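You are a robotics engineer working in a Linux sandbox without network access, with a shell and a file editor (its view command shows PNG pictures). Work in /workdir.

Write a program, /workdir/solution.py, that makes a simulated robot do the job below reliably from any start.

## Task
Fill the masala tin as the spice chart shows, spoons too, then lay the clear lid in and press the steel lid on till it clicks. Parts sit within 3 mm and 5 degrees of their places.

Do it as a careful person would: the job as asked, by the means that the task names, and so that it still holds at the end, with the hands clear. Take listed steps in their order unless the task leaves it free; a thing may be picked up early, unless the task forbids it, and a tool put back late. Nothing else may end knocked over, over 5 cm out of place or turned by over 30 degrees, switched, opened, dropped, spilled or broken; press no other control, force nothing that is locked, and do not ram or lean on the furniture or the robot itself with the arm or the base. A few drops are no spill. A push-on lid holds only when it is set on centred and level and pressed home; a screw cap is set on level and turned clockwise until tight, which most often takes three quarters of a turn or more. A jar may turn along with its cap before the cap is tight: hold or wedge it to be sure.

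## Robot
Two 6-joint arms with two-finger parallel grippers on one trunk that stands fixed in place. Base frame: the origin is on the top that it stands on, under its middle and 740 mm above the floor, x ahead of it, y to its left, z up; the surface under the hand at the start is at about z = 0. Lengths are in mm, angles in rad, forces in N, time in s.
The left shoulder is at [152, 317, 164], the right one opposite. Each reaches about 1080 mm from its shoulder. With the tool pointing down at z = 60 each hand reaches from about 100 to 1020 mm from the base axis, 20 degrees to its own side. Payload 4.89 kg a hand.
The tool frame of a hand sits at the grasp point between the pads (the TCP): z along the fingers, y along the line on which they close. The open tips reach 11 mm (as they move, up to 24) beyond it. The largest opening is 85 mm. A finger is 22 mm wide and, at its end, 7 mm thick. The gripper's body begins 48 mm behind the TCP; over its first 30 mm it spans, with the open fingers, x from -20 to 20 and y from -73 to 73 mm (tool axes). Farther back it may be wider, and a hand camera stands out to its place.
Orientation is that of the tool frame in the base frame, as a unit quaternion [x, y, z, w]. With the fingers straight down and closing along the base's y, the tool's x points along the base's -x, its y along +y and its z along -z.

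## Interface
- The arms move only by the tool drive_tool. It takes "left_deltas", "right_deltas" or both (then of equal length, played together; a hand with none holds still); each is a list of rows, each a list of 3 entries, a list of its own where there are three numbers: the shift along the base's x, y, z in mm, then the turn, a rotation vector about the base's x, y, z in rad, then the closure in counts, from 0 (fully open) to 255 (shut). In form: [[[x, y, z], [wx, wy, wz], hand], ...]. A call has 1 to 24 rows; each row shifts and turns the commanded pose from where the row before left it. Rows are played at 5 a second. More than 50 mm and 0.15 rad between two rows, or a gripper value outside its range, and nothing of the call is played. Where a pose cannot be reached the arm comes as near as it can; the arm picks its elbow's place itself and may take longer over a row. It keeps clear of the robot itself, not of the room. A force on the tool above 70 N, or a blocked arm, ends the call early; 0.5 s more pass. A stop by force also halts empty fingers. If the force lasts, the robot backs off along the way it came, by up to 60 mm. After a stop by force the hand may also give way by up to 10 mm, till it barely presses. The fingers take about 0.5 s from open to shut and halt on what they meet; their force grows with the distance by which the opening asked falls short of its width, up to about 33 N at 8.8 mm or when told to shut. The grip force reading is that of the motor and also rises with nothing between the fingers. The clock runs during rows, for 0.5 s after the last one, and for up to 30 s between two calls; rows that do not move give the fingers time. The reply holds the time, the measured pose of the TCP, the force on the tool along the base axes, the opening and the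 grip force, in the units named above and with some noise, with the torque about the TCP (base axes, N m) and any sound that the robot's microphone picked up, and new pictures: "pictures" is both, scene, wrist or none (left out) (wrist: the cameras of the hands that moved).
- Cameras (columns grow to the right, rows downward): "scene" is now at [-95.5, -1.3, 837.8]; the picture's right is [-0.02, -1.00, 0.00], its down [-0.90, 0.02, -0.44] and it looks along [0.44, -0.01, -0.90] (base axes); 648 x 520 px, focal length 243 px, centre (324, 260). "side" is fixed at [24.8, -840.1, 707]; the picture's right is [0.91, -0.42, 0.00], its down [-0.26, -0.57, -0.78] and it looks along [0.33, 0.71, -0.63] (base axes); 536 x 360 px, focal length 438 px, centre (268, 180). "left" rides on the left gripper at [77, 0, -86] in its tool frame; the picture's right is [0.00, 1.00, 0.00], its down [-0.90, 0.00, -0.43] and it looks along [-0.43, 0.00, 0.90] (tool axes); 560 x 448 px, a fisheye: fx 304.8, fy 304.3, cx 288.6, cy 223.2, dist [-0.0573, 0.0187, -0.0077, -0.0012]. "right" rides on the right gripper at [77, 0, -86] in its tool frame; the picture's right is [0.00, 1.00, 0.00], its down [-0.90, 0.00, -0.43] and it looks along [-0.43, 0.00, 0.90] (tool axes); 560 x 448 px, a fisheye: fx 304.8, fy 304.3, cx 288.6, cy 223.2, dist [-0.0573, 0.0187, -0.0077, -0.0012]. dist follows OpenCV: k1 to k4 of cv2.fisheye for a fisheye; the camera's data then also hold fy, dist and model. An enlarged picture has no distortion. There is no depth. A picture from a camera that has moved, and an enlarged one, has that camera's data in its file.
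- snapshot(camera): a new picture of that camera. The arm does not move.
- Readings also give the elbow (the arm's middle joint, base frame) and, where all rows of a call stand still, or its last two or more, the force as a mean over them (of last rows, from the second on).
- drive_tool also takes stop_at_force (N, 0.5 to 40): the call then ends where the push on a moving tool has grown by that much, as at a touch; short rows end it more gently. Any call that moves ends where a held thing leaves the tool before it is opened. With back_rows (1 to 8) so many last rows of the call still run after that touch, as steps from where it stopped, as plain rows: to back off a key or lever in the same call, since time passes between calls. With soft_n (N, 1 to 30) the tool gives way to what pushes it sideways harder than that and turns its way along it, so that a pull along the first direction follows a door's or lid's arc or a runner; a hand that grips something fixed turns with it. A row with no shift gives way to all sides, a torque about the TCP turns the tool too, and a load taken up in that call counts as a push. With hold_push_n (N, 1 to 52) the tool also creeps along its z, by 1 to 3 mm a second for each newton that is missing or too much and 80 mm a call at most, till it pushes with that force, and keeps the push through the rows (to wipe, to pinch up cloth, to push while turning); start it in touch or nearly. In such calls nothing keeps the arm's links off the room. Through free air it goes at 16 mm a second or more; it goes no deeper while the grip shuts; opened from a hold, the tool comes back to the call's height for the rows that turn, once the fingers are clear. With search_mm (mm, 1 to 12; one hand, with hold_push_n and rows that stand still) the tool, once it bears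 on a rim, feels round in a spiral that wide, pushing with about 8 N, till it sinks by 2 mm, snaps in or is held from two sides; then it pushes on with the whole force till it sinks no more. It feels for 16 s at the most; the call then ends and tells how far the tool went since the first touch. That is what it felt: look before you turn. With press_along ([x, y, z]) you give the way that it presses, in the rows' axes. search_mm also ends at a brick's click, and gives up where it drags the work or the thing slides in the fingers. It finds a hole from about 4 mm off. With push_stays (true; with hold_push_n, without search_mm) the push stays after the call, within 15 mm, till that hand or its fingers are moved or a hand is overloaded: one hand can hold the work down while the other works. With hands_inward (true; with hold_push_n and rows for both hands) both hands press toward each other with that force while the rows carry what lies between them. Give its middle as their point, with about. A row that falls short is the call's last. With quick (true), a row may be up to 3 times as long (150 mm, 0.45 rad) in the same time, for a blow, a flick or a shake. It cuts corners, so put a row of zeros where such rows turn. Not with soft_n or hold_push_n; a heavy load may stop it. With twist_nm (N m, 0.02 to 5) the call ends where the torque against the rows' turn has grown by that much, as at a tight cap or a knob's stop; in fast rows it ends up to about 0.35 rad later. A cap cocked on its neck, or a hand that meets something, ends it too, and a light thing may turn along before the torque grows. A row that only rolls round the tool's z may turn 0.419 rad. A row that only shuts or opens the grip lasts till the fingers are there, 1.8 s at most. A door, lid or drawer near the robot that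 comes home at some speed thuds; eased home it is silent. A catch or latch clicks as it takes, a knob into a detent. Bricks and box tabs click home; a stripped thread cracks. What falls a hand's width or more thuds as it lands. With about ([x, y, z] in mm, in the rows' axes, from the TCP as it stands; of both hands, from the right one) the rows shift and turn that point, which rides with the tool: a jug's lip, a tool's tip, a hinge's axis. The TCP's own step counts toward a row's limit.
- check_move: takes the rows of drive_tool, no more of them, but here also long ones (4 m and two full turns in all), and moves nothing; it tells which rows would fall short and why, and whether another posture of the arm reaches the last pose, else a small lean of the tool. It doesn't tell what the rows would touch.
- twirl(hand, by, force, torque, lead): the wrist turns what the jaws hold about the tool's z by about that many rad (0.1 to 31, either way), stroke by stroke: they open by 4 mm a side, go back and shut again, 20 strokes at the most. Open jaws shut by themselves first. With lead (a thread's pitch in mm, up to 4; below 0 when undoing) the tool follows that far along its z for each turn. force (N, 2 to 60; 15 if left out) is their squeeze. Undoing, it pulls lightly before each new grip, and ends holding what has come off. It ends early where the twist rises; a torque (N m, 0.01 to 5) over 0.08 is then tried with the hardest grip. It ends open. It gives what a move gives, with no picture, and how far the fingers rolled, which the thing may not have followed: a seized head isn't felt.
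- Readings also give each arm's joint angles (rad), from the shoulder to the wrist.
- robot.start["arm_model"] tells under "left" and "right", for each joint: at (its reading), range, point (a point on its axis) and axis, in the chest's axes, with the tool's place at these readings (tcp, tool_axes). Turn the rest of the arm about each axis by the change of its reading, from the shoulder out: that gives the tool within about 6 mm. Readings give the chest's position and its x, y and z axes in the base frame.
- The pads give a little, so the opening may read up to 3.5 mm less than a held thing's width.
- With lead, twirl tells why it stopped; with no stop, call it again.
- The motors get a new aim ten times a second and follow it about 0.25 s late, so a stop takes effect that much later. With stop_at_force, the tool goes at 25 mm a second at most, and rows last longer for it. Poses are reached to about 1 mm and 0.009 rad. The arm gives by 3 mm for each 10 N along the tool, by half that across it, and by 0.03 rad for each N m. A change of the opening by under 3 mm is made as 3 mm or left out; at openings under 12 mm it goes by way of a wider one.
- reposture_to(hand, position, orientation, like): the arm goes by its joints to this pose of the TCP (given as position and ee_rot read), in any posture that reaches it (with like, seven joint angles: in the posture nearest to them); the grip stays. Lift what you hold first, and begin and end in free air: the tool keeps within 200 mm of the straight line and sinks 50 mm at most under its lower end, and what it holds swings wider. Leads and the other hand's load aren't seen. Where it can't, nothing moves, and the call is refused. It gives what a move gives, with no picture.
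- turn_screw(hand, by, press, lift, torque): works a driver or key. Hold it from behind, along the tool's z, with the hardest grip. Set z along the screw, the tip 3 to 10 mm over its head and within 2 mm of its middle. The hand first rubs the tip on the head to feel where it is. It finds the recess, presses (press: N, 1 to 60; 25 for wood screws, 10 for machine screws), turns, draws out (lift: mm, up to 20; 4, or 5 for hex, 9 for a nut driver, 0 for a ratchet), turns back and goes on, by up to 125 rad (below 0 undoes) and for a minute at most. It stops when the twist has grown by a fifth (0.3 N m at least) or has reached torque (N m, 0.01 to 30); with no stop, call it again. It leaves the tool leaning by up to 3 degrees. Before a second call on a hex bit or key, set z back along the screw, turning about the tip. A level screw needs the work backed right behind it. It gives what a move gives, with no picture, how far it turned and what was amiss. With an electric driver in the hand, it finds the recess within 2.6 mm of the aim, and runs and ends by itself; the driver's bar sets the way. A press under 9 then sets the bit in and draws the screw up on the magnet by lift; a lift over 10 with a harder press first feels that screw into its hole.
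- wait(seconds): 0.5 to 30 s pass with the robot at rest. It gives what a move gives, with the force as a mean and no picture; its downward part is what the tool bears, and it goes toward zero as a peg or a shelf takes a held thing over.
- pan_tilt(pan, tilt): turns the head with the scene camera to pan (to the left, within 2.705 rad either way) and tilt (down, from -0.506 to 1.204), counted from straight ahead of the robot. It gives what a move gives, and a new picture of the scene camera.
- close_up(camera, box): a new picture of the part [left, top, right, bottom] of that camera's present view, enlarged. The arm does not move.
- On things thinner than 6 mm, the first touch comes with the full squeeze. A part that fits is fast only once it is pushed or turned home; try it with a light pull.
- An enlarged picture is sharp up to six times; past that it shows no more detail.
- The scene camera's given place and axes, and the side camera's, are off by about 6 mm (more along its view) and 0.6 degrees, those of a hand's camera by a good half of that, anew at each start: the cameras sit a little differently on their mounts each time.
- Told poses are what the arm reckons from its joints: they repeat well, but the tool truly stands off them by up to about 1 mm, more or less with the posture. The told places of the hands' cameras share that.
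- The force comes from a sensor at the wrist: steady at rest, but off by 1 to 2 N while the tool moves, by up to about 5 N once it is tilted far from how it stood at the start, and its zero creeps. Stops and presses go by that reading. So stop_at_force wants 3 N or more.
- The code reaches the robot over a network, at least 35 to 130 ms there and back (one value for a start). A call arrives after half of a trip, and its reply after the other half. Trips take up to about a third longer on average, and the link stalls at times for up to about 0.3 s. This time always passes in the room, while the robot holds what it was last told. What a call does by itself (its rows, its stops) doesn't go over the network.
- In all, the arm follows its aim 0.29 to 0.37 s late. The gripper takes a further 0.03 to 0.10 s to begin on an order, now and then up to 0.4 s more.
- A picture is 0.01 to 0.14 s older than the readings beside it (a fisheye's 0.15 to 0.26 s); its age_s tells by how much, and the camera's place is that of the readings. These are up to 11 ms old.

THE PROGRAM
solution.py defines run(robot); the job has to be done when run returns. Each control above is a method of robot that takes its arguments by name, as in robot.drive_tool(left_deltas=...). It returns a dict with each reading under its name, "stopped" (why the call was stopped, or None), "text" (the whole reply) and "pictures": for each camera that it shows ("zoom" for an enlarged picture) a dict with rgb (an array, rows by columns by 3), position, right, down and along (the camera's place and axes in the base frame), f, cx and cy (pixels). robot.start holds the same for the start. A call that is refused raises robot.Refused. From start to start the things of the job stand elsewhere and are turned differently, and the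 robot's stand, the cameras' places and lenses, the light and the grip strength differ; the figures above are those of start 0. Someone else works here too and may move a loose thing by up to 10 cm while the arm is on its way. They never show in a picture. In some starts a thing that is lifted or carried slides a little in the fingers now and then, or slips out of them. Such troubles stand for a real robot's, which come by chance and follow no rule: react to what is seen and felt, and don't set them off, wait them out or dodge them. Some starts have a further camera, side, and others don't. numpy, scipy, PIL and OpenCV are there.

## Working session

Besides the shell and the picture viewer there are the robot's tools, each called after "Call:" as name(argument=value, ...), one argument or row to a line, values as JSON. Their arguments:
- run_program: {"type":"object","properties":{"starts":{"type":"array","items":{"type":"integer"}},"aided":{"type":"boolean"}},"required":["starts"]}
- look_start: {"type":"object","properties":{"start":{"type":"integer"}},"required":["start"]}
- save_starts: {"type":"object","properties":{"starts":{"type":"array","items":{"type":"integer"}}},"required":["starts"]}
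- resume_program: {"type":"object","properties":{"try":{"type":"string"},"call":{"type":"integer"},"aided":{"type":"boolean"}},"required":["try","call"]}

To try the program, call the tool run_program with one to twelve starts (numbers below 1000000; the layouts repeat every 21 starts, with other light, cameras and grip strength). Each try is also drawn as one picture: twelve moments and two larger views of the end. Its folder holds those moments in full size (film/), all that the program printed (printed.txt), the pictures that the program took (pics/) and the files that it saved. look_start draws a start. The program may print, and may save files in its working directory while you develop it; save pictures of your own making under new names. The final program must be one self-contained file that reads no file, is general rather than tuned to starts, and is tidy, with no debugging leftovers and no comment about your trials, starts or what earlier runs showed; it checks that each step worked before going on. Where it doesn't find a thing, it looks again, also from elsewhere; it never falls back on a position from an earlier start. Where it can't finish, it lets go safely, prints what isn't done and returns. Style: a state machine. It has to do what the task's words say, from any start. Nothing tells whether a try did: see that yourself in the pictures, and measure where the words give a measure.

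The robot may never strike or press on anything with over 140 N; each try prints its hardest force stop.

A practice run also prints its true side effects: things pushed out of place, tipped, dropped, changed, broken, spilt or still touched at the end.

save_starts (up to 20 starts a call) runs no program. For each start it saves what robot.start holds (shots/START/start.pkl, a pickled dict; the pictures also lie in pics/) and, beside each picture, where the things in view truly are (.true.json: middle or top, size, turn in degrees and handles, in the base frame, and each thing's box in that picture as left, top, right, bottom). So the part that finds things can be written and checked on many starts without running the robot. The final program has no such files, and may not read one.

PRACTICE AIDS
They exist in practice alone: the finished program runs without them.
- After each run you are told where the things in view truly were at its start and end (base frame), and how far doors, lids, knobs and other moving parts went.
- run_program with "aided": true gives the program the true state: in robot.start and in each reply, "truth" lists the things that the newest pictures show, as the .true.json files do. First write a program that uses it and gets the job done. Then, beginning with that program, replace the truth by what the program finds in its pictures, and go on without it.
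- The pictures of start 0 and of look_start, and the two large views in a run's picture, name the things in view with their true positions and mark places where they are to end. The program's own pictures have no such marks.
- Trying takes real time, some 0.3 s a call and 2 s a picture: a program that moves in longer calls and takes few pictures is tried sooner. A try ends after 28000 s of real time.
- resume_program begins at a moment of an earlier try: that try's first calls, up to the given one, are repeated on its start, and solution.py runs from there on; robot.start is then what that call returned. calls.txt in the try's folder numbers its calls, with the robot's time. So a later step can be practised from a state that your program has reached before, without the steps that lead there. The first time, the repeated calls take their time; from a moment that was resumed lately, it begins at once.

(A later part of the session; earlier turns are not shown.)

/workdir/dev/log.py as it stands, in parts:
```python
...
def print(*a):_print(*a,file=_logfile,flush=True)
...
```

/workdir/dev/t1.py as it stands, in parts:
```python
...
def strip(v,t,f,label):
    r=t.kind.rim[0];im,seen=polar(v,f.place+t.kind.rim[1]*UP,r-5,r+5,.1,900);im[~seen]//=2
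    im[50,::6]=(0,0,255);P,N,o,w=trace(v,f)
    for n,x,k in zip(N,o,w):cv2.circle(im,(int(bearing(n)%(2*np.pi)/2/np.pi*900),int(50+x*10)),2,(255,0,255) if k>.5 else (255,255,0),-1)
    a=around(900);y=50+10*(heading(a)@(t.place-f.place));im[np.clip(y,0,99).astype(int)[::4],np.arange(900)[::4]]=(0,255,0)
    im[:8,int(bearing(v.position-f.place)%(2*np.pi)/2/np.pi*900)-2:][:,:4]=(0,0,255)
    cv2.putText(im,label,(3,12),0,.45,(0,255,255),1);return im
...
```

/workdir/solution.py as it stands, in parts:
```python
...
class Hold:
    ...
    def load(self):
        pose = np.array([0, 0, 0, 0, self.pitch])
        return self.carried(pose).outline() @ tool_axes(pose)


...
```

Call:
run_program(
  starts=[115,116,117,118,119,120,121,122,123,124,125,127],
)

```text
start 115: the program ran to its end; ended at 616 s after 429 calls; force stops 0; side effects: none; picture: runs/071_start115/film.png
truly, at the start (base frame, mm): masala tin middle [294.0, 186.0, 33.0], turned -94.0 degrees; salt cup middle [451.0, -55.0, 20.0], turned -132.0 degrees; turmeric cup middle [211.0, 24.0, 20.0], turned -84.0 degrees; mustard cup middle [30.0, 263.0, 20.0], turned -58.0 degrees; coriander cup middle [132.0, 142.0, 20.0], turned -78.0 degrees; chilli cup middle [376.0, 339.0, 20.0], turned -152.0 degrees; cardamom cup middle [475.0, 235.0, 20.0], turned -153.0 degrees; cumin cup middle [325.0, 13.0, 20.0], turned 77.0 degrees; spice spoon middle [153.0, 323.0, 5.0], turned -175.0 degrees; spice spoon middle [457.0, 431.0, 5.0], turned -117.0 degrees; clear inner lid middle [297.0, 555.0, 9.0], turned 82.0 degrees; masala tin lid middle [180.0, -216.0, 18.0], turned -155.0 degrees; spice chart middle [619.0, -42.0, 133.0], turned -93.0 degrees; masala tin leaflet middle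 [655.0, 418.0, 133.0], turned -92.0 degrees
truly, at the end (base frame, mm): masala tin middle [355.0, 160.0, 33.0], turned -94.0 degrees; salt cup middle [355.0, 160.0, 24.0], turned -107.0 degrees; turmeric cup middle [295.0, 161.0, 24.0], turned -49.0 degrees; mustard cup middle [324.0, 108.0, 24.0], turned -17.0 degrees; coriander cup middle [384.0, 106.0, 24.0], turned -78.0 degrees; chilli cup middle [416.0, 158.0, 24.0], turned -156.0 degrees; cardamom cup middle [387.0, 211.0, 24.0], turned -109.0 degrees; cumin cup middle [326.0, 213.0, 24.0], turned 132.0 degrees; spice spoon middle [295.0, 160.0, 33.0], turned -92.0 degrees; spice spoon middle [416.0, 159.0, 33.0], turned -92.0 degrees; clear inner lid middle [354.0, 159.0, 53.0], turned 0.0 degrees; masala tin lid middle [355.0, 160.0, 72.0], turned -129.0 degrees; masala tin leaflet middle [655.0, 418.0, 133.0], turned -92.0 degrees
calibrate: the tin did not stay in its place for the calibration
The tin is filled and closed.

start 116: the program ran to its end; ended at 617 s after 420 calls; force stops 0; side effects: none; picture: runs/071_start116/film.png
truly, at the start (base frame, mm): masala tin middle [207.0, 93.0, 33.0], turned -125.0 degrees; salt cup middle [72.0, -249.0, 20.0], turned 15.0 degrees; turmeric cup middle [-17.0, 147.0, 20.0], turned -14.0 degrees; mustard cup middle [547.0, 282.0, 20.0], turned -37.0 degrees; coriander cup middle [462.0, 132.0, 20.0], turned -126.0 degrees; chilli cup middle [351.0, 202.0, 20.0], turned 130.0 degrees; cardamom cup middle [174.0, -133.0, 20.0], turned -160.0 degrees; cumin cup middle [378.0, 82.0, 20.0], turned -129.0 degrees; spice spoon middle [44.0, 223.0, 5.0], turned -168.0 degrees; spice spoon middle [474.0, 353.0, 5.0], turned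 161.0 degrees; clear inner lid middle [252.0, 396.0, 9.0], turned -43.0 degrees; masala tin lid middle [-94.0, -188.0, 18.0], turned -131.0 degrees; masala tin leaflet middle [659.0, 90.0, 133.0], turned -124.0 degrees; spice chart middle [400.0, -255.0, 133.0], turned -118.0 degrees
truly, at the end (base frame, mm): masala tin middle [208.0, 92.0, 33.0], turned -125.0 degrees; salt cup middle [209.0, 91.0, 24.0], turned 111.0 degrees; turmeric cup middle [156.0, 123.0, 24.0], turned 14.0 degrees; mustard cup middle [154.0, 62.0, 24.0], turned -179.0 degrees; coriander cup middle [206.0, 31.0, 24.0], turned -179.0 degrees; chilli cup middle [260.0, 60.0, 24.0], turned 128.0 degrees; cardamom cup middle [262.0, 120.0, 24.0], turned 163.0 degrees; cumin cup middle [210.0, 152.0, 24.0], turned 154.0 degrees; spice spoon middle [260.0, 58.0, 33.0], turned -121.0 degrees; spice spoon middle [156.0, 123.0, 33.0], turned -122.0 degrees; clear inner lid middle [208.0, 92.0, 53.0], turned -96.0 degrees; masala tin lid middle [208.0, 92.0, 72.0], turned -168.0 degrees; spice chart middle [400.0, -255.0, 133.0], turned -118.0 degrees
The tin is filled and closed.

start 117: the program ran to its end; ended at 638 s after 423 calls; force stops 0; side effects: none; picture: runs/071_start117/film.png
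truly, at the start (base frame, mm): masala tin middle [264.0, 148.0, 33.0], turned -87.0 degrees; salt cup middle [358.0, -104.0, 20.0], turned 36.0 degrees; turmeric cup middle [125.0, -10.0, 20.0], turned 77.0 degrees; mustard cup middle [261.0, 375.0, 20.0], turned -180.0 degrees; coriander cup middle [85.0, 159.0, 20.0], turned 111.0 degrees; chilli cup middle [58.0, 283.0, 20.0], turned 78.0 degrees; cardamom cup middle [345.0, -7.0, 20.0], turned 107.0 degrees; cumin cup middle [431.0, 9.0, 20.0], turned 81.0 degrees; spice spoon middle [431.0, 253.0, 5.0], turned 22.0 degrees; spice spoon middle [420.0, 182.0, 5.0], turned 34.0 degrees; clear inner lid middle [301.0, 569.0, 9.0], turned 146.0 degrees; masala tin lid middle [162.0, -188.0, 18.0], turned 102.0 degrees; masala tin leaflet middle [566.0, 406.0, 133.0], turned -84.0 degrees; spice chart middle [609.0, 12.0, 133.0], turned -84.0 degrees
truly, at the end (base frame, mm): masala tin middle [265.0, 148.0, 33.0], turned -86.0 degrees; salt cup middle [266.0, 148.0, 24.0], turned 23.0 degrees; turmeric cup middle [205.0, 139.0, 24.0], turned 118.0 degrees; mustard cup middle [243.0, 91.0, 24.0], turned -130.0 degrees; coriander cup middle [304.0, 99.0, 24.0], turned 127.0 degrees; chilli cup middle [326.0, 157.0, 24.0], turned 167.0 degrees; cardamom cup middle [288.0, 205.0, 24.0], turned -164.0 degrees; cumin cup middle [228.0, 196.0, 24.0], turned 48.0 degrees; spice spoon middle [205.0, 140.0, 33.0], turned -82.0 degrees; spice spoon middle [326.0, 158.0, 33.0], turned -82.0 degrees; clear inner lid middle [265.0, 148.0, 53.0], turned 57.0 degrees; masala tin lid middle [265.0, 148.0, 72.0], turned 146.0 degrees; masala tin leaflet middle [566.0, 406.0, 133.0], turned -84.0 degrees
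The tin is filled and closed.

start 118: the program ran to its end; ended at 661 s after 449 calls; force stops 0; side effects: none; picture: runs/071_start118/film.png
truly, at the start (base frame, mm): masala tin middle [317.0, -99.0, 33.0], turned -70.0 degrees; salt cup middle [134.0, -209.0, 20.0], turned 91.0 degrees; turmeric cup middle [498.0, -136.0, 20.0], turned 74.0 degrees; mustard cup middle [335.0, 93.0, 20.0], turned -73.0 degrees; coriander cup middle [128.0, -113.0, 20.0], turned -62.0 degrees; chilli cup middle [213.0, 56.0, 20.0], turned 106.0 degrees; cardamom cup middle [482.0, -239.0, 20.0], turned 12.0 degrees; cumin cup middle [456.0, 29.0, 20.0], turned 136.0 degrees; spice spoon middle [295.0, 172.0, 5.0], turned -31.0 degrees; spice spoon middle [412.0, 161.0, 5.0], turned 75.0 degrees; clear inner lid middle [59.0, 174.0, 9.0], turned -72.0 degrees; masala tin lid middle [388.0, -482.0, 18.0], turned 169.0 degrees; masala tin leaflet middle [579.0, 290.0, 133.0], turned -79.0 degrees; spice chart middle [687.0, -163.0, 133.0], turned -79.0 degrees
truly, at the end (base frame, mm): masala tin middle [319.0, -98.0, 33.0], turned -70.0 degrees; salt cup middle [319.0, -99.0, 24.0], turned 114.0 degrees; turmeric cup middle [260.0, -115.0, 24.0], turned 61.0 degrees; mustard cup middle [303.0, -157.0, 24.0], turned -138.0 degrees; coriander cup middle [362.0, -141.0, 24.0], turned -137.0 degrees; chilli cup middle [377.0, -84.0, 24.0], turned -2.0 degrees; cardamom cup middle [334.0, -41.0, 24.0], turned 58.0 degrees; cumin cup middle [277.0, -55.0, 24.0], turned 36.0 degrees; spice spoon middle [260.0, -113.0, 33.0], turned -76.0 degrees; spice spoon middle [377.0, -84.0, 33.0], turned -76.0 degrees; clear inner lid middle [318.0, -99.0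, 53.0], turned -89.0 degrees; masala tin lid middle [319.0, -98.0, 72.0], turned -127.0 degrees; masala tin leaflet middle [579.0, 290.0, 133.0], turned -79.0 degrees
The tin is filled and closed.

start 119: the program ran to its end; ended at 600 s after 413 calls; force stops 0; side effects: none; picture: runs/071_start119/film.png
truly, at the start (base frame, mm): masala tin middle [321.0, 69.0, 33.0], turned -106.0 degrees; salt cup middle [108.0, -9.0, 20.0], turned 21.0 degrees; turmeric cup middle [119.0, 88.0, 20.0], turned 9.0 degrees; mustard cup middle [502.0, 284.0, 20.0], turned 155.0 degrees; coriander cup middle [267.0, 245.0, 20.0], turned -119.0 degrees; chilli cup middle [369.0, 252.0, 20.0], turned -98.0 degrees; cardamom cup middle [469.0, -43.0, 20.0], turned -67.0 degrees; cumin cup middle [484.0, 193.0, 20.0], turned 13.0 degrees; spice spoon middle [502.0, 86.0, 5.0], turned -23.0 degrees; spice spoon middle [539.0, 454.0, 5.0], turned 18.0 degrees; clear inner lid middle [366.0, 488.0, 9.0], turned -77.0 degrees; masala tin lid middle [140.0, -224.0, 18.0], turned -161.0 degrees; spice chart middle [605.0, -174.0, 133.0], turned -101.0 degrees; masala tin leaflet middle [699.0, 258.0, 133.0], turned -107.0 degrees
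truly, at the end (base frame, mm): masala tin middle [321.0, 69.0, 33.0], turned -106.0 degrees; salt cup middle [321.0, 69.0, 24.0], turned 35.0 degrees; turmeric cup middle [261.0, 82.0, 24.0], turned 55.0 degrees; mustard cup middle [279.0, 24.0, 24.0], turned 169.0 degrees; coriander cup middle [340.0, 11.0, 24.0], turned -166.0 degrees; chilli cup middle [380.0, 56.0, 24.0], turned -90.0 degrees; cardamom cup middle [362.0, 114.0, 24.0], turned -67.0 degrees; cumin cup middle [302.0, 127.0, 24.0], turned -62.0 degrees; spice spoon middle [381.0, 57.0, 33.0], turned -102.0 degrees; spice spoon middle [262.0, 83.0, 33.0], turned -102.0 degrees; clear inner lid middle [321.0, 69.0, 53.0], turned -151.0 degrees; masala tin lid middle [321.0, 69.0, 72.0], turned -139.0 degrees
The tin is filled and closed.

start 120: the program ran to its end; ended at 615 s after 424 calls; force stops 0; side effects: none; picture: runs/071_start120/film.png
truly, at the start (base frame, mm): masala tin middle [297.0, 133.0, 33.0], turned -92.0 degrees; salt cup middle [275.0, -23.0, 20.0], turned -76.0 degrees; turmeric cup middle [108.0, -35.0, 20.0], turned 40.0 degrees; mustard cup middle [178.0, 329.0, 20.0], turned -165.0 degrees; coriander cup middle [100.0, 215.0, 20.0], turned -78.0 degrees; chilli cup middle [438.0, 476.0, 20.0], turned 176.0 degrees; cardamom cup middle [457.0, 166.0, 20.0], turned -135.0 degrees; cumin cup middle [462.0, 6.0, 20.0], turned -64.0 degrees; spice spoon middle [273.0, 302.0, 5.0], turned 101.0 degrees; spice spoon middle [434.0, 330.0, 5.0], turned 159.0 degrees; clear inner lid middle [217.0, 477.0, 9.0], turned -3.0 degrees; masala tin lid middle [274.0, -267.0, 18.0], turned 109.0 degrees; spice chart middle [630.0, -72.0, 133.0], turned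 -84.0 degrees; masala tin leaflet middle [628.0, 333.0, 133.0], turned -92.0 degrees
truly, at the end (base frame, mm): masala tin middle [298.0, 133.0, 33.0], turned -92.0 degrees; salt cup middle [298.0, 134.0, 24.0], turned -67.0 degrees; turmeric cup middle [237.0, 133.0, 24.0], turned 92.0 degrees; mustard cup middle [267.0, 81.0, 24.0], turned -129.0 degrees; coriander cup middle [328.0, 80.0, 24.0], turned -41.0 degrees; chilli cup middle [359.0, 133.0, 24.0], turned 162.0 degrees; cardamom cup middle [329.0, 185.0, 24.0], turned -80.0 degrees; cumin cup middle [269.0, 185.0, 24.0], turned -108.0 degrees; spice spoon middle [359.0, 134.0, 33.0], turned -91.0 degrees; spice spoon middle [237.0, 134.0, 33.0], turned -91.0 degrees; clear inner lid middle [298.0, 133.0, 53.0], turned -57.0 degrees; masala tin lid middle [298.0, 133.0, 72.0], turned 156.0 degrees; masala tin leaflet middle [628.0, 333.0, 133.0], turned -92.0 degrees
The tin is filled and closed.

start 121: the program ran to its end; ended at 650 s after 426 calls; force stops 0; side effects: none; picture: runs/071_start121/film.png
truly, at the start (base frame, mm): masala tin middle [191.0, -105.0, 33.0], turned -79.0 degrees; salt cup middle [527.0, -421.0, 20.0], turned 83.0 degrees; turmeric cup middle [356.0, -34.0, 20.0], turned 160.0 degrees; mustard cup middle [372.0, 202.0, 20.0], turned 105.0 degrees; coriander cup middle [457.0, 14.0, 20.0], turned 160.0 degrees; chilli cup middle [101.0, 32.0, 20.0], turned -156.0 degrees; cardamom cup middle [418.0, -148.0, 20.0], turned 90.0 degrees; cumin cup middle [456.0, -288.0, 20.0], turned -32.0 degrees; spice spoon middle [319.0, 50.0, 5.0], turned 120.0 degrees; spice spoon middle [341.0, 124.0, 5.0], turned -161.0 degrees; clear inner lid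 middle [111.0, 218.0, 9.0], turned 97.0 degrees; masala tin lid middle [304.0, -522.0, 18.0], turned 61.0 degrees; masala tin leaflet middle [610.0, 154.0, 133.0], turned -75.0 degrees; spice chart middle [657.0, -250.0, 133.0], turned -82.0 degrees
truly, at the end (base frame, mm): masala tin middle [191.0, -104.0, 33.0], turned -78.0 degrees; salt cup middle [191.0, -104.0, 24.0], turned 146.0 degrees; turmeric cup middle [132.0, -117.0, 24.0], turned -61.0 degrees; mustard cup middle [172.0, -163.0, 24.0], turned 117.0 degrees; coriander cup middle [231.0, -150.0, 24.0], turned 94.0 degrees; chilli cup middle [250.0, -92.0, 24.0], turned -117.0 degrees; cardamom cup middle [211.0, -47.0, 24.0], turned 123.0 degrees; cumin cup middle [150.0, -59.0, 24.0], turned 85.0 degrees; spice spoon middle [250.0, -92.0, 33.0], turned -78.0 degrees; spice spoon middle [130.0, -117.0, 33.0], turned -78.0 degrees; clear inner lid middle [191.0, -105.0, 53.0], turned 73.0 degrees; masala tin lid middle [191.0, -104.0, 72.0], turned 160.0 degrees
The tin is filled and closed.

start 122: the program ran to its end; ended at 572 s after 407 calls; force stops 0; side effects: none; picture: runs/071_start122/film.png
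truly, at the start (base frame, mm): masala tin middle [329.0, 96.0, 33.0], turned -94.0 degrees; salt cup middle [374.0, -198.0, 20.0], turned 79.0 degrees; turmeric cup middle [92.0, -34.0, 20.0], turned 4.0 degrees; mustard cup middle [504.0, 351.0, 20.0], turned 66.0 degrees; coriander cup middle [183.0, 200.0, 20.0], turned 169.0 degrees; chilli cup middle [316.0, 248.0, 20.0], turned -162.0 degrees; cardamom cup middle [465.0, -76.0, 20.0], turned 60.0 degrees; cumin cup middle [411.0, 245.0, 20.0], turned 155.0 degrees; spice spoon middle [303.0, 333.0, 5.0], turned -30.0 degrees; spice spoon middle [373.0, 367.0, 5.0], turned 19.0 degrees; clear inner lid middle [324.0, 539.0, 9.0], turned 96.0 degrees; masala tin lid middle [153.0, -253.0, 18.0], turned -174.0 degrees; spice chart middle [645.0, -41.0, 133.0], turned -97.0 degrees; masala tin leaflet middle [663.0, 359.0, 133.0], turned -94.0 degrees
truly, at the end (base frame, mm): masala tin middle [331.0, 96.0, 33.0], turned -93.0 degrees; salt cup middle [331.0, 96.0, 24.0], turned 114.0 degrees; turmeric cup middle [271.0, 99.0, 24.0], turned -127.0 degrees; mustard cup middle [297.0, 45.0, 24.0], turned 104.0 degrees; coriander cup middle [358.0, 41.0, 24.0], turned 149.0 degrees; chilli cup middle [392.0, 92.0, 24.0], turned -96.0 degrees; cardamom cup middle [365.0, 146.0, 24.0], turned 71.0 degrees; cumin cup middle [304.0, 150.0, 24.0], turned 66.0 degrees; spice spoon middle [393.0, 93.0, 33.0], turned -93.0 degrees; spice spoon middle [271.0, 100.0, 33.0], turned -93.0 degrees; clear inner lid middle [331.0, 96.0, 53.0], turned 13.0 degrees; masala tin lid middle [331.0, 96.0, 72.0], turned -156.0 degrees; masala tin leaflet middle [663.0, 359.0, 133.0], turned -94.0 degrees
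The tin is filled and closed.

start 123: the program ran to its end; ended at 587 s after 421 calls; force stops 0; side effects: none; picture: runs/071_start123/film.png
truly, at the start (base frame, mm): masala tin middle [320.0, 129.0, 33.0], turned -102.0 degrees; salt cup middle [119.0, 56.0, 20.0], turned -131.0 degrees; turmeric cup middle [485.0, 141.0, 20.0], turned 137.0 degrees; mustard cup middle [530.0, 294.0, 20.0], turned -14.0 degrees; coriander cup middle [246.0, 327.0, 20.0], turned -48.0 degrees; chilli cup middle [114.0, 157.0, 20.0], turned -118.0 degrees; cardamom cup middle [332.0, -67.0, 20.0], turned -103.0 degrees; cumin cup middle [439.0, -79.0, 20.0], turned -2.0 degrees; spice spoon middle [467.0, 353.0, 5.0], turned -140.0 degrees; spice spoon middle [527.0, 524.0, 5.0], turned -60.0 degrees; clear inner lid middle [270.0, 516.0, 9.0], turned 39.0 degrees; masala tin lid middle [234.0, -251.0, 18.0], turned -104.0 degrees; spice chart middle [601.0, -183.0, 133.0], turned -111.0 degrees; masala tin leaflet middle [691.0, 324.0, 133.0], turned -101.0 degrees
truly, at the end (base frame, mm): masala tin middle [322.0, 130.0, 33.0], turned -102.0 degrees; salt cup middle [323.0, 131.0, 24.0], turned -56.0 degrees; turmeric cup middle [262.0, 143.0, 24.0], turned 128.0 degrees; mustard cup middle [281.0, 85.0, 24.0], turned 23.0 degrees; coriander cup middle [342.0, 71.0, 24.0], turned -90.0 degrees; chilli cup middle [382.0, 117.0, 24.0], turned 117.0 degrees; cardamom cup middle [363.0, 176.0, 24.0], turned -113.0 degrees; cumin cup middle [303.0, 188.0, 24.0], turned -116.0 degrees; spice spoon middle [382.0, 118.0, 33.0], turned -101.0 degrees; spice spoon middle [263.0, 143.0, 33.0], turned -101.0 degrees; clear inner lid middle [321.0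, 129.0, 53.0], turned -42.0 degrees; masala tin lid middle [322.0, 130.0, 72.0], turned -64.0 degrees
The tin is filled and closed.

start 124: the program ran to its end; ended at 589 s after 391 calls; force stops 0; side effects: none; picture: runs/071_start124/film.png
truly, at the start (base frame, mm): masala tin middle [321.0, 114.0, 33.0], turned 81.0 degrees; salt cup middle [60.0, 106.0, 20.0], turned -51.0 degrees; turmeric cup middle [439.0, -213.0, 20.0], turned -79.0 degrees; mustard cup middle [479.0, 426.0, 20.0], turned 157.0 degrees; coriander cup middle [180.0, 285.0, 20.0], turned -20.0 degrees; chilli cup middle [355.0, 357.0, 20.0], turned 0.0 degrees; cardamom cup middle [455.0, -87.0, 20.0], turned 129.0 degrees; cumin cup middle [481.0, 31.0, 20.0], turned 84.0 degrees; spice spoon middle [365.0, 567.0, 5.0], turned 40.0 degrees; spice spoon middle [494.0, 138.0, 5.0], turned 72.0 degrees; clear inner lid middle [223.0, 536.0, 9.0], turned 168.0 degrees; masala tin lid middle [171.0, -190.0, 18.0], turned 98.0 degrees; spice chart middle [619.0, -116.0, 133.0], turned -96.0 degrees; masala tin leaflet middle [688.0, 329.0, 133.0], turned -95.0 degrees
truly, at the end (base frame, mm): masala tin middle [322.0, 114.0, 33.0], turned 80.0 degrees; salt cup middle [322.0, 114.0, 24.0], turned 0.0 degrees; turmeric cup middle [261.0, 122.0, 24.0], turned 67.0 degrees; mustard cup middle [286.0, 66.0, 24.0], turned -177.0 degrees; coriander cup middle [346.0, 57.0, 24.0], turned -35.0 degrees; chilli cup middle [383.0, 106.0, 24.0], turned -8.0 degrees; cardamom cup middle [360.0, 162.0, 24.0], turned 136.0 degrees; cumin cup middle [298.0, 170.0, 24.0], turned 31.0 degrees; spice spoon middle [262.0, 123.0, 33.0], turned -97.0 degrees; spice spoon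 middle [383.0, 107.0, 33.0], turned -98.0 degrees; clear inner lid middle [322.0, 114.0, 53.0], turned 82.0 degrees; masala tin lid middle [322.0, 114.0, 72.0], turned 116.0 degrees
The tin is filled and closed.

start 125: the program ran to its end; ended at 580 s after 389 calls; force stops 0; side effects: none; picture: runs/071_start125/film.png
truly, at the start (base frame, mm): masala tin middle [331.0, -90.0, 33.0], turned -91.0 degrees; salt cup middle [366.0, -262.0, 20.0], turned 112.0 degrees; turmeric cup middle [70.0, -145.0, 20.0], turned 89.0 degrees; mustard cup middle [331.0, 95.0, 20.0], turned 145.0 degrees; coriander cup middle [499.0, -70.0, 20.0], turned -162.0 degrees; chilli cup middle [151.0, -98.0, 20.0], turned -5.0 degrees; cardamom cup middle [489.0, 66.0, 20.0], turned -85.0 degrees; cumin cup middle [488.0, -168.0, 20.0], turned 74.0 degrees; spice spoon middle [415.0, 54.0, 5.0], turned 71.0 degrees; spice spoon middle [488.0, 363.0, 5.0], turned 65.0 degrees; clear inner lid middle [151.0, 177.0, 9.0], turned 51.0 degrees; masala tin lid middle [297.0, -448.0, 18.0], turned -85.0 degrees; spice chart middle [651.0, -230.0, 133.0], turned -95.0 degrees; masala tin leaflet middle [675.0, 146.0, 133.0], turned -95.0 degrees
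truly, at the end (base frame, mm): masala tin middle [332.0, -89.0, 33.0], turned -91.0 degrees; salt cup middle [332.0, -88.0, 24.0], turned 166.0 degrees; turmeric cup middle [272.0, -86.0, 24.0], turned 14.0 degrees; mustard cup middle [299.0, -140.0, 24.0], turned 63.0 degrees; coriander cup middle [360.0, -143.0, 24.0], turned 126.0 degrees; chilli cup middle [392.0, -92.0, 24.0], turned -46.0 degrees; cardamom cup middle [364.0, -39.0, 24.0], turned -23.0 degrees; cumin cup middle [304.0, -35.0, 24.0], turned 161.0 degrees; spice spoon middle [391.0, -92.0, 33.0], turned -94.0 degrees; spice spoon middle [272.0, -84.0, 33.0], turned -93.0 degrees; clear inner lid middle [331.0, -89.0, 53.0], turned 42.0 degrees; masala tin lid middle [332.0, -89.0, 72.0], turned -20.0 degrees
The tin is filled and closed.

start 127: the program ran to its end; ended at 624 s after 457 calls; force stops 0; side effects: none; picture: runs/071_start127/film.png
truly, at the start (base frame, mm): masala tin middle [276.0, 186.0, 33.0], turned -96.0 degrees; salt cup middle [292.0, -178.0, 20.0], turned 54.0 degrees; turmeric cup middle [109.0, 22.0, 20.0], turned -161.0 degrees; mustard cup middle [420.0, 549.0, 20.0], turned 149.0 degrees; coriander cup middle [445.0, 171.0, 20.0], turned 36.0 degrees; chilli cup middle [214.0, 345.0, 20.0], turned -109.0 degrees; cardamom cup middle [222.0, 0.0, 20.0], turned 123.0 degrees; cumin cup middle [362.0, -2.0, 20.0], turned 158.0 degrees; spice spoon middle [480.0, 447.0, 5.0], turned -5.0 degrees; spice spoon middle [382.0, 412.0, 5.0], turned 160.0 degrees; clear inner lid middle [246.0, 589.0, 9.0], turned 83.0 degrees; masala tin lid middle [90.0, -210.0, 18.0], turned 163.0 degrees; masala tin leaflet middle [653.0, 424.0, 133.0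], turned -93.0 degrees; spice chart middle [583.0, -80.0, 133.0], turned -91.0 degrees
truly, at the end (base frame, mm): masala tin middle [277.0, 187.0, 33.0], turned -96.0 degrees; salt cup middle [276.0, 187.0, 24.0], turned 142.0 degrees; turmeric cup middle [217.0, 192.0, 24.0], turned -166.0 degrees; mustard cup middle [241.0, 138.0, 24.0], turned 153.0 degrees; coriander cup middle [301.0, 131.0, 24.0], turned -1.0 degrees; chilli cup middle [337.0, 180.0, 24.0], turned -158.0 degrees; cardamom cup middle [312.0, 236.0, 24.0], turned -154.0 degrees; cumin cup middle [253.0, 242.0, 24.0], turned 117.0 degrees; spice spoon middle [217.0, 193.0, 33.0], turned -96.0 degrees; spice spoon middle [337.0, 181.0, 33.0], turned -96.0 degrees; clear inner lid middle [276.0, 186.0, 53.0], turned -16.0 degrees; masala tin lid middle [277.0, 187.0, 72.0], turned -124.0 degrees; masala tin leaflet middle [653.0, 424.0, 133.0], turned -93.0 degrees
search: the left arm fell short of its aim
The tin is filled and closed.
```

```bash
cd /workdir && ls runs/071_start127 && cat runs/071_start127/printed.txt && cat > /tmp/chk.py <<'E'
import numpy as np
# tin, salt, turmeric, mustard, coriander, chilli, cardamom, cumin, spoon(x,y,yaw)x2, clear, steel
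D={115:[(355,160),(355,160),(295,161),(324,108),(384,106),(416,158),(387,211),(326,213),(295,160,-92),(416,159,-92),(354,159),(355,160)],
116:[(208,92),(209,91),(156,123),(154,62),(206,31),(260,60),(262,120),(210,152),(260,58,-121),(156,123,-122),(208,92),(208,92)],
117:[(265,148),(266,148),(205,139),(243,91),(304,99),(326,157),(288,205),(228,196),(205,140,-82),(326,158,-82),(265,148),(265,148)],
118:[(319,-98),(319,-99),(260,-115),(303,-157),(362,-141),(377,-84),(334,-41),(277,-55),(260,-113,-76),(377,-84,-76),(318,-99),(319,-98)],
119:[(321,69),(321,69),(261,82),(279,24),(340,11),(380,56),(362,114),(302,127),(381,57,-102),(262,83,-102),(321,69),(321,69)],
120:[(298,133),(298,134),(237,133),(267,81),(328,80),(359,133),(329,185),(269,185),(359,134,-91),(237,134,-91),(298,133),(298,133)],
121:[(191,-104),(191,-104),(132,-117),(172,-163),(231,-150),(250,-92),(211,-47),(150,-59),(250,-92,-78),(130,-117,-78),(191,-105),(191,-104)],
122:[(331,96),(331,96),(271,99),(297,45),(358,41),(392,92),(365,146),(304,150),(393,93,-93),(271,100,-93),(331,96),(331,96)],
123:[(322,130),(323,131),(262,143),(281,85),(342,71),(382,117),(363,176),(303,188),(382,118,-101),(263,143,-101),(321,129),(322,130)],
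124:[(322,114),(322,114),(261,122),(286,66),(346,57),(383,106),(360,162),(298,170),(262,123,-97),(383,107,-98),(322,114),(322,114)],
125:[(332,-89),(332,-88),(272,-86),(299,-140),(360,-143),(392,-92),(364,-39),(304,-35),(391,-92,-94),(272,-84,-93),(331,-89),(332,-89)],
127:[(277,187),(276,187),(217,192),(241,138),(301,131),(337,180),(312,236),(253,242),(217,193,-96),(337,181,-96),(276,186),(277,187)]}
np.set_printoptions(precision=1,suppress=True)
for s,d in D.items():
    z=[complex(*p[:2]) for p in d];c=z[0]
    P=np.array([z[i]-c for i in (5,4,3,2,7,6)]);Q=60.5*np.exp(-1j*np.arange(6)*np.pi/3);a=np.angle((P*Q.conj()).sum());Q=Q*np.exp(1j*a)
    print(s,'salt %.1f'%abs(z[1]-c),'ring',np.abs(P-Q),'yaw %.1f'%np.degrees(a),'spoons',[(round(np.abs(z[i]-c-Q[[0,3]]).min(),1).item(),round(d[i][2]+90-np.degrees(a),1).item()) for i in(8,9)],'lids %.1f %.1f'%(abs(z[10]-c),abs(z[11]-c)))
E
python3 /tmp/chk.py; sed -n 1,200p runs/071_start127/calls.txt | cut -c1-150 | sed -n 50,130p
```

```text
calls.txt
film
film.png
pics
printed.txt
solution.py
search: the left arm fell short of its aim
The tin is filled and closed.
115 salt 0.0 ring [0.7 0.9 0.7 0.7 0.2 0.7] yaw -1.5 spoons [(1.6, -0.5), (0.8, -0.5)] lids 1.4 0.0
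116 salt 1.4 ring [0.6 0.6 1.5 0.9 0.6 1.1] yaw -31.6 spoons [(2.3, 0.6), (0.9, -0.4)] lids 0.0 0.0
117 salt 1.0 ring [1.2 2.1 0.8 0.3 0.8 1. ] yaw 8.3 spoons [(0.8, -0.3), (1.7, -0.3)] lids 0.0 0.0
118 salt 1.0 ring [1.6 0.4 0.6 1.6 0.7 1.6] yaw 14.8 spoons [(0.7, -0.8), (1.6, -0.8)] lids 1.4 0.0
119 salt 0.0 ring [0.2 0.7 1.3 0.9 0.7 0.4] yaw -12.3 spoons [(1.2, 0.3), (1.1, 0.3)] lids 0.0 0.0
120 salt 1.0 ring [0.7 0.4 0.3 0.7 1.  0.3] yaw -0.5 spoons [(1.6, -0.5), (0.7, -0.5)] lids 0.0 0.0
121 salt 0.0 ring [0.4 0.8 1.6 0.8 0.8 1.1] yaw 11.7 spoons [(0.4, 0.3), (1.9, 0.3)] lids 1.0 0.0
122 salt 0.0 ring [0.6 0.8 0.8 0.9 0.2 0.6] yaw -3.6 spoons [(1.8, 0.6), (0.4, 0.6)] lids 0.0 0.0
123 salt 1.4 ring [0.9 1.9 0.6 0.9 0.5 1.1] yaw -11.9 spoons [(1.0, 0.9), (0.5, 0.9)] lids 1.4 0.0
124 salt 0.0 ring [1.  1.4 0.7 1.  0.7 1.3] yaw -7.4 spoons [(1.2, 0.4), (1.2, -0.6)] lids 0.0 0.0
125 salt 1.0 ring [0.4 0.4 0.3 0.4 0.4 1.1] yaw -2.7 spoons [(1.4, -1.3), (2.2, -0.3)] lids 1.0 0.0
127 salt 1.0 ring [0.6 0.9 0.4 1.4 0.6 0.6] yaw -6.1 spoons [(0.4, 0.1), (0.4, 0.1)] lids 1.4 0.0
50 70.5 s check_move
51 72.4 s drive_tool
52 72.4 s snapshot
53 73.4 s check_move
54 78.8 s drive_tool
55 80.1 s drive_tool
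56 80.2 s check_move
57 83.5 s drive_tool
58 83.5 s snapshot
59 84.5 s check_move
60 87.7 s drive_tool
61 87.8 s check_move
62 89.9 s drive_tool
63 89.9 s snapshot
64 90.8 s check_move
65 92.9 s drive_tool
66 92.9 s check_move
67 95.2 s drive_tool
68 95.2 s snapshot
69 96.3 s check_move
70 98.5 s drive_tool
71 98.7 s check_move
72 103.2 s drive_tool
73 103.2 s snapshot
74 103.5 s check_move
75 107.4 s drive_tool
76 107.4 s snapshot
77 107.7 s check_move
78 110.8 s drive_tool
79 110.8 s snapshot
80 111.0 s check_move
81 113.3 s drive_tool
82 113.4 s check_move
83 115.7 s drive_tool
84 115.7 s snapshot
85 116.1 s check_move
86 117.2 s drive_tool
87 117.4 s check_move
88 122.1 s drive_tool
89 122.1 s snapshot
90 122.4 s check_move
91 124.9 s drive_tool
92 124.9 s snapshot
93 125.1 s check_move
94 128.8 s drive_tool
95 128.9 s snapshot
96 129.1 s check_move
97 133.8 s drive_tool
98 133.9 s check_move
99 137.2 s drive_tool
100 137.2 s snapshot
101 137.6 s check_move
102 137.7 s check_move
103 140.9 s drive_tool
104 141.0 s snapshot
105 141.3 s check_move
106 142.2 s drive_tool
107 145.5 s drive_tool
108 145.5 s snapshot
109 147.9 s drive_tool
110 147.9 s snapshot
111 149.9 s drive_tool
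112 151.4 s drive_tool
113 151.4 s snapshot
114 152.3 s check_move
115 157.8 s drive_tool
116 159.4 s drive_tool
117 159.5 s snapshot
118 160.7 s drive_tool
119 165.4 s drive_tool
120 166.5 s drive_tool
121 168.0 s drive_tool
122 169.5 s drive_tool
123 169.6 s check_move
124 170.6 s drive_tool
125 171.7 s drive_tool
126 171.8 s snapshot
127 172.2 s check_move
128 176.7 s drive_tool
129 176.8 s check_move
130 177.7 s drive_tool
```

View /workdir/runs/071_start127/film.png

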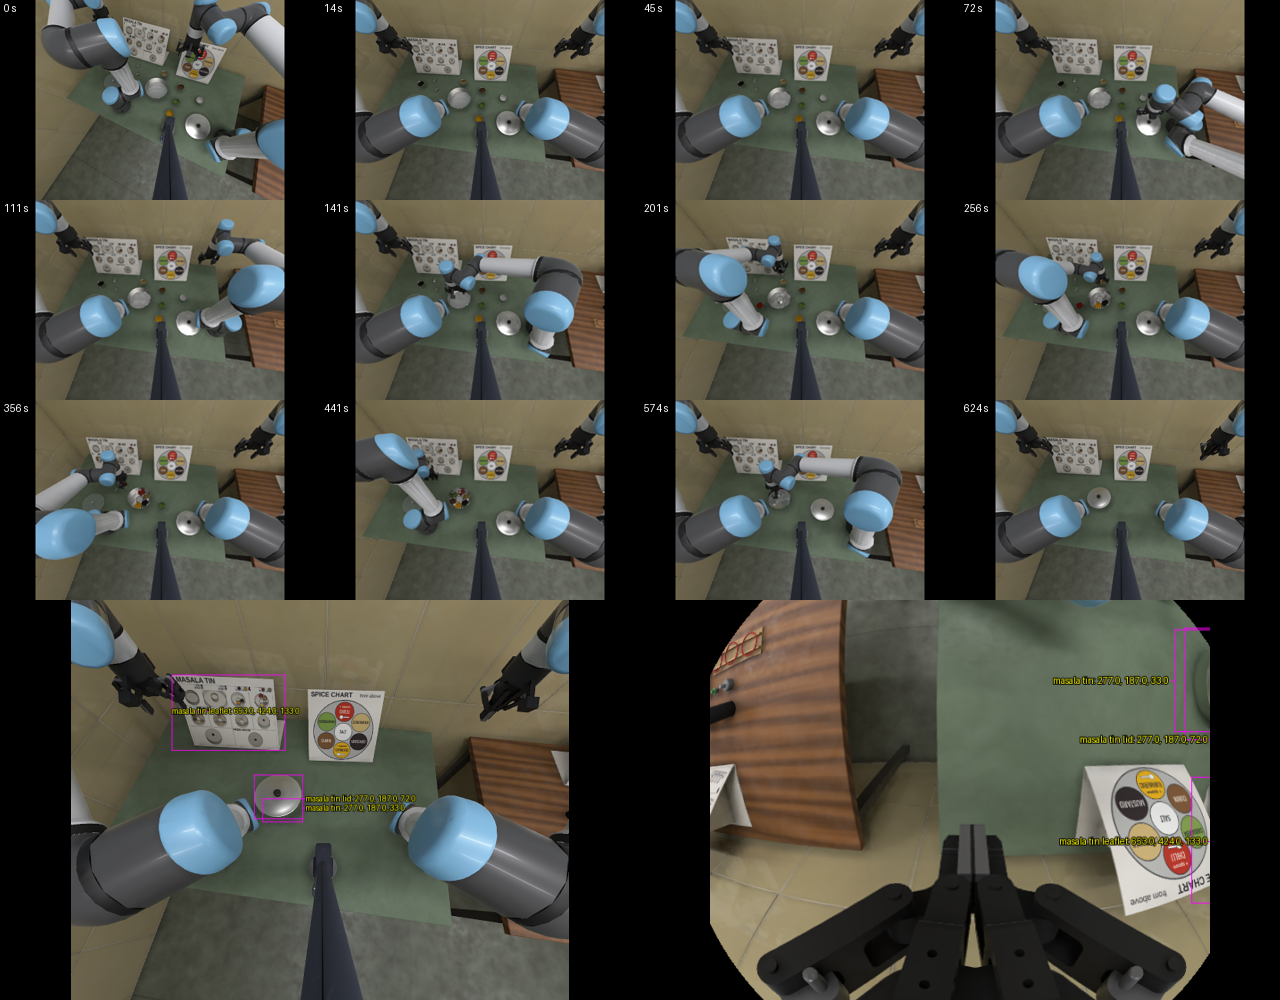

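```bash
cd /workdir && cp solution.py /workdir/dev/final_071.py && ls runs/071_start127/pics | grep png | head -40 | tr '\n' ' '; python3 - <<'E'
import json,glob
for f in sorted(glob.glob('/workdir/runs/071_start127/pics/*.json'))[:40]:
    d=json.load(open(f))
    if isinstance(d,dict) and 'position' in d:print(f.split('/')[-1],[round(x) for x in d['position']])
E
```

```text
000_left.png 000_right.png 000_scene.png 000_side.png 001_scene.png 011_scene.png 012_scene.png 013_scene.png 014_zoom.png 015_scene.png 019_left.png 022_left.png 026_left.png 029_left.png 033_left.png 039_right.png 043_right.png 046_right.png 050_right.png 053_right.png 057_right.png 061_right.png 068_left.png 075_right.png 081_left.png 087_right.png 090_right.png 094_right.png 099_left.png 105_left.png 109_left.png 112_left.png 118_right.png 123_right.png 127_right.png 129_right.png 133_right.png 138_right.png 148_right.png 155_left.png 000_left.json [413, 615, 395]
000_right.json [314, 19, 431]
000_scene.json [-105, 17, 833]
000_side.json [625, 238, 1486]
001_scene.json [-98, 0, 836]
011_scene.json [-106, 30, 836]
012_scene.json [-98, 0, 836]
013_scene.json [-81, -9, 853]
014_zoom.json [-81, -9, 853]
015_scene.json [-98, 0, 836]
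019_left.json [335, 205, 301]
022_left.json [277, 261, 211]
026_left.json [204, 205, 322]
029_left.json [223, 135, 212]
033_left.json [294, 115, 262]
039_right.json [257, 258, 302]
043_right.json [206, 186, 211]
046_right.json [241, 122, 321]
050_right.json [312, 124, 211]
053_right.json [349, 185, 261]
057_right.json [354, -100, 284]
061_right.json [174, -160, 285]
068_left.json [2, 159, 286]
075_right.json [286, -339, 286]
081_left.json [343, 300, 285]
087_right.json [-194, -180, 286]
090_right.json [346, 80, 286]
094_right.json [446, -341, 286]
099_left.json [165, 520, 286]
105_left.json [204, -61, 286]
109_left.json [5, 179, 286]
112_left.json [303, -260, 287]
118_right.json [-35, -181, 286]
123_right.json [202, 185, 227]
127_right.json [225, -208, 157]
129_right.json [225, -208, 130]
133_right.json [224, -209, 145]
138_right.json [304, 118, 209]
148_right.json [296, 114, 227]
155_left.json [361, 502, 158]
```

```bash
cd /workdir && python3 - <<'E'
import glob,json
r='/workdir/runs/071_start127/'
calls=[l.split() for l in open(r+'calls.txt') if l.strip()]
pics=[f for f in sorted(glob.glob(r+'pics/*.json')) if ('left' in f or 'right' in f) and '000_' not in f]
k=0
for c in calls[:115]:
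    if c[-1]=='snapshot':
        d=json.load(open(pics[k]));print(c[0],c[1],pics[k].split('/')[-1],[round(x) for x in d['position']]);k+=1
    elif int(c[0])>40:print('   ',c[0],c[1],c[-1])
E
```

```text
17 23.6 019_left.json [335, 205, 301]
20 26.6 022_left.json [277, 261, 211]
23 30.1 026_left.json [204, 205, 322]
26 33.2 029_left.json [223, 135, 212]
29 36.2 033_left.json [294, 115, 262]
34 49.2 039_right.json [257, 258, 302]
37 52.7 043_right.json [206, 186, 211]
40 55.7 046_right.json [241, 122, 321]
    41 56.2 check_move
    42 58.9 drive_tool
43 59.0 050_right.json [312, 124, 211]
    44 59.3 check_move
    45 62.0 drive_tool
46 62.0 053_right.json [349, 185, 261]
    47 67.0 check_move
    48 69.5 drive_tool
49 69.5 057_right.json [354, -100, 284]
    50 70.5 check_move
    51 72.4 drive_tool
52 72.4 061_right.json [174, -160, 285]
    53 73.4 check_move
    54 78.8 drive_tool
    55 80.1 drive_tool
    56 80.2 check_move
    57 83.5 drive_tool
58 83.5 068_left.json [2, 159, 286]
    59 84.5 check_move
    60 87.7 drive_tool
    61 87.8 check_move
    62 89.9 drive_tool
63 89.9 075_right.json [286, -339, 286]
    64 90.8 check_move
    65 92.9 drive_tool
    66 92.9 check_move
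    67 95.2 drive_tool
68 95.2 081_left.json [343, 300, 285]
    69 96.3 check_move
    70 98.5 drive_tool
    71 98.7 check_move
    72 103.2 drive_tool
73 103.2 087_right.json [-194, -180, 286]
    74 103.5 check_move
    75 107.4 drive_tool
76 107.4 090_right.json [346, 80, 286]
    77 107.7 check_move
    78 110.8 drive_tool
79 110.8 094_right.json [446, -341, 286]
    80 111.0 check_move
    81 113.3 drive_tool
    82 113.4 check_move
    83 115.7 drive_tool
84 115.7 099_left.json [165, 520, 286]
    85 116.1 check_move
    86 117.2 drive_tool
    87 117.4 check_move
    88 122.1 drive_tool
89 122.1 105_left.json [204, -61, 286]
    90 122.4 check_move
    91 124.9 drive_tool
92 124.9 109_left.json [5, 179, 286]
    93 125.1 check_move
    94 128.8 drive_tool
95 128.9 112_left.json [303, -260, 287]
    96 129.1 check_move
    97 133.8 drive_tool
    98 133.9 check_move
    99 137.2 drive_tool
100 137.2 118_right.json [-35, -181, 286]
    101 137.6 check_move
    102 137.7 check_move
    103 140.9 drive_tool
104 141.0 123_right.json [202, 185, 227]
    105 141.3 check_move
    106 142.2 drive_tool
    107 145.5 drive_tool
108 145.5 127_right.json [225, -208, 157]
    109 147.9 drive_tool
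110 147.9 129_right.json [225, -208, 130]
    111 149.9 drive_tool
    112 151.4 drive_tool
113 151.4 133_right.json [224, -209, 145]
    114 152.3 check_move
    115 157.8 drive_tool
```

```bash
cd /workdir && printf 'def run(robot):\n    print(robot.start["text"])\n' > solution.py
```

```text
(no output)
```

Call:
resume_program(
  try="071_start127",
  call=86,
)

```text
start 127: the program ran to its end; ended at 117 s after 0 calls; force stops 0; side effects: none; picture: runs/072_start127/film.png
truly, at the start (base frame, mm): masala tin middle [276.0, 186.0, 33.0], turned -96.0 degrees; salt cup middle [292.0, -178.0, 20.0], turned 54.0 degrees; turmeric cup middle [109.0, 22.0, 20.0], turned -161.0 degrees; mustard cup middle [420.0, 549.0, 20.0], turned 149.0 degrees; coriander cup middle [445.0, 171.0, 20.0], turned 36.0 degrees; chilli cup middle [214.0, 345.0, 20.0], turned -109.0 degrees; cardamom cup middle [222.0, 0.0, 20.0], turned 123.0 degrees; cumin cup middle [362.0, -2.0, 20.0], turned 158.0 degrees; spice spoon middle [480.0, 447.0, 5.0], turned -5.0 degrees; spice spoon middle [382.0, 412.0, 5.0], turned 160.0 degrees; clear inner lid middle [246.0, 589.0, 9.0], turned 83.0 degrees; masala tin lid middle [90.0, -210.0, 18.0], turned 163.0 degrees; masala tin leaflet middle [653.0, 424.0, 133.0], turned -93.0 degrees; spice chart middle [583.0, -80.0, 133.0], turned -91.0 degrees
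truly, at the end (base frame, mm): masala tin middle [276.0, 186.0, 33.0], turned -96.0 degrees; salt cup middle [292.0, -178.0, 20.0], turned 54.0 degrees; turmeric cup middle [109.0, 22.0, 20.0], turned -161.0 degrees; mustard cup middle [420.0, 549.0, 20.0], turned 149.0 degrees; coriander cup middle [445.0, 171.0, 20.0], turned 36.0 degrees; chilli cup middle [214.0, 345.0, 20.0], turned -109.0 degrees; cardamom cup middle [222.0, 0.0, 20.0], turned 123.0 degrees; cumin cup middle [362.0, -2.0, 20.0], turned 158.0 degrees; spice spoon middle [480.0, 447.0, 5.0], turned -5.0 degrees; spice spoon middle [382.0, 412.0, 5.0], turned 160.0 degrees; clear inner lid middle [246.0, 589.0, 9.0], turned 83.0 degrees; masala tin lid middle [90.0, -210.0, 18.0], turned 163.0 degrees; masala tin leaflet middle [653.0, 424.0, 133.0], turned -93.0 degrees
time_s: 117.2
left_position: [238.3, 494.1, 249.0]
left_ee_rot: [-0.001, 1.0, 0.003, 0.0]
left_force: [0.2, 0.3, -0.4]
left_wrist_torque: [-0.03, 0.03, 0.01]
left_grip_width: 85.1
left_gripper_force: 0.1
left_joint angles: [-1.161, -0.949, 0.0, 2.318, 1.372, 1.573, -1.159]
left_elbow: [-72.0, 100.1, 411.2]
left hand out of reach, approached as far as the arm can: row 2 (row 2: the arm would meet the robot's body; short by 15.0 mm and 0.0 rad)
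right_position: [378.0, -451.9, 404.5]
right_ee_rot: [0.05, 0.999, 0.003, 0.0]
right_force: [1.2, -0.6, -0.5]
right_wrist_torque: [0.08, 0.18, -0.01]
right_grip_width: 85.1
right_gripper_force: 0.1
right_joint angles: [-0.538, -0.459, 0.0, 1.768, 1.306, 1.566, -0.438]
right_elbow: [-98.0, -318.1, 545.1]
left joints allow a turn about the tool's z of: [1.92, 0.0]
chest position: [0.1, -0.1, 163.9]
chest axes: [[1.0, 0.0, 0.0], [0.0, 1.0, 0.0], [0.0, 0.0, 1.0]]
head pan, tilt: [-0.002, 1.15]
```

```bash
cd /workdir && cp dev/final_071.py solution.py && cmp solution.py runs/071_start127/solution.py && echo restored
```

```text
restored
```

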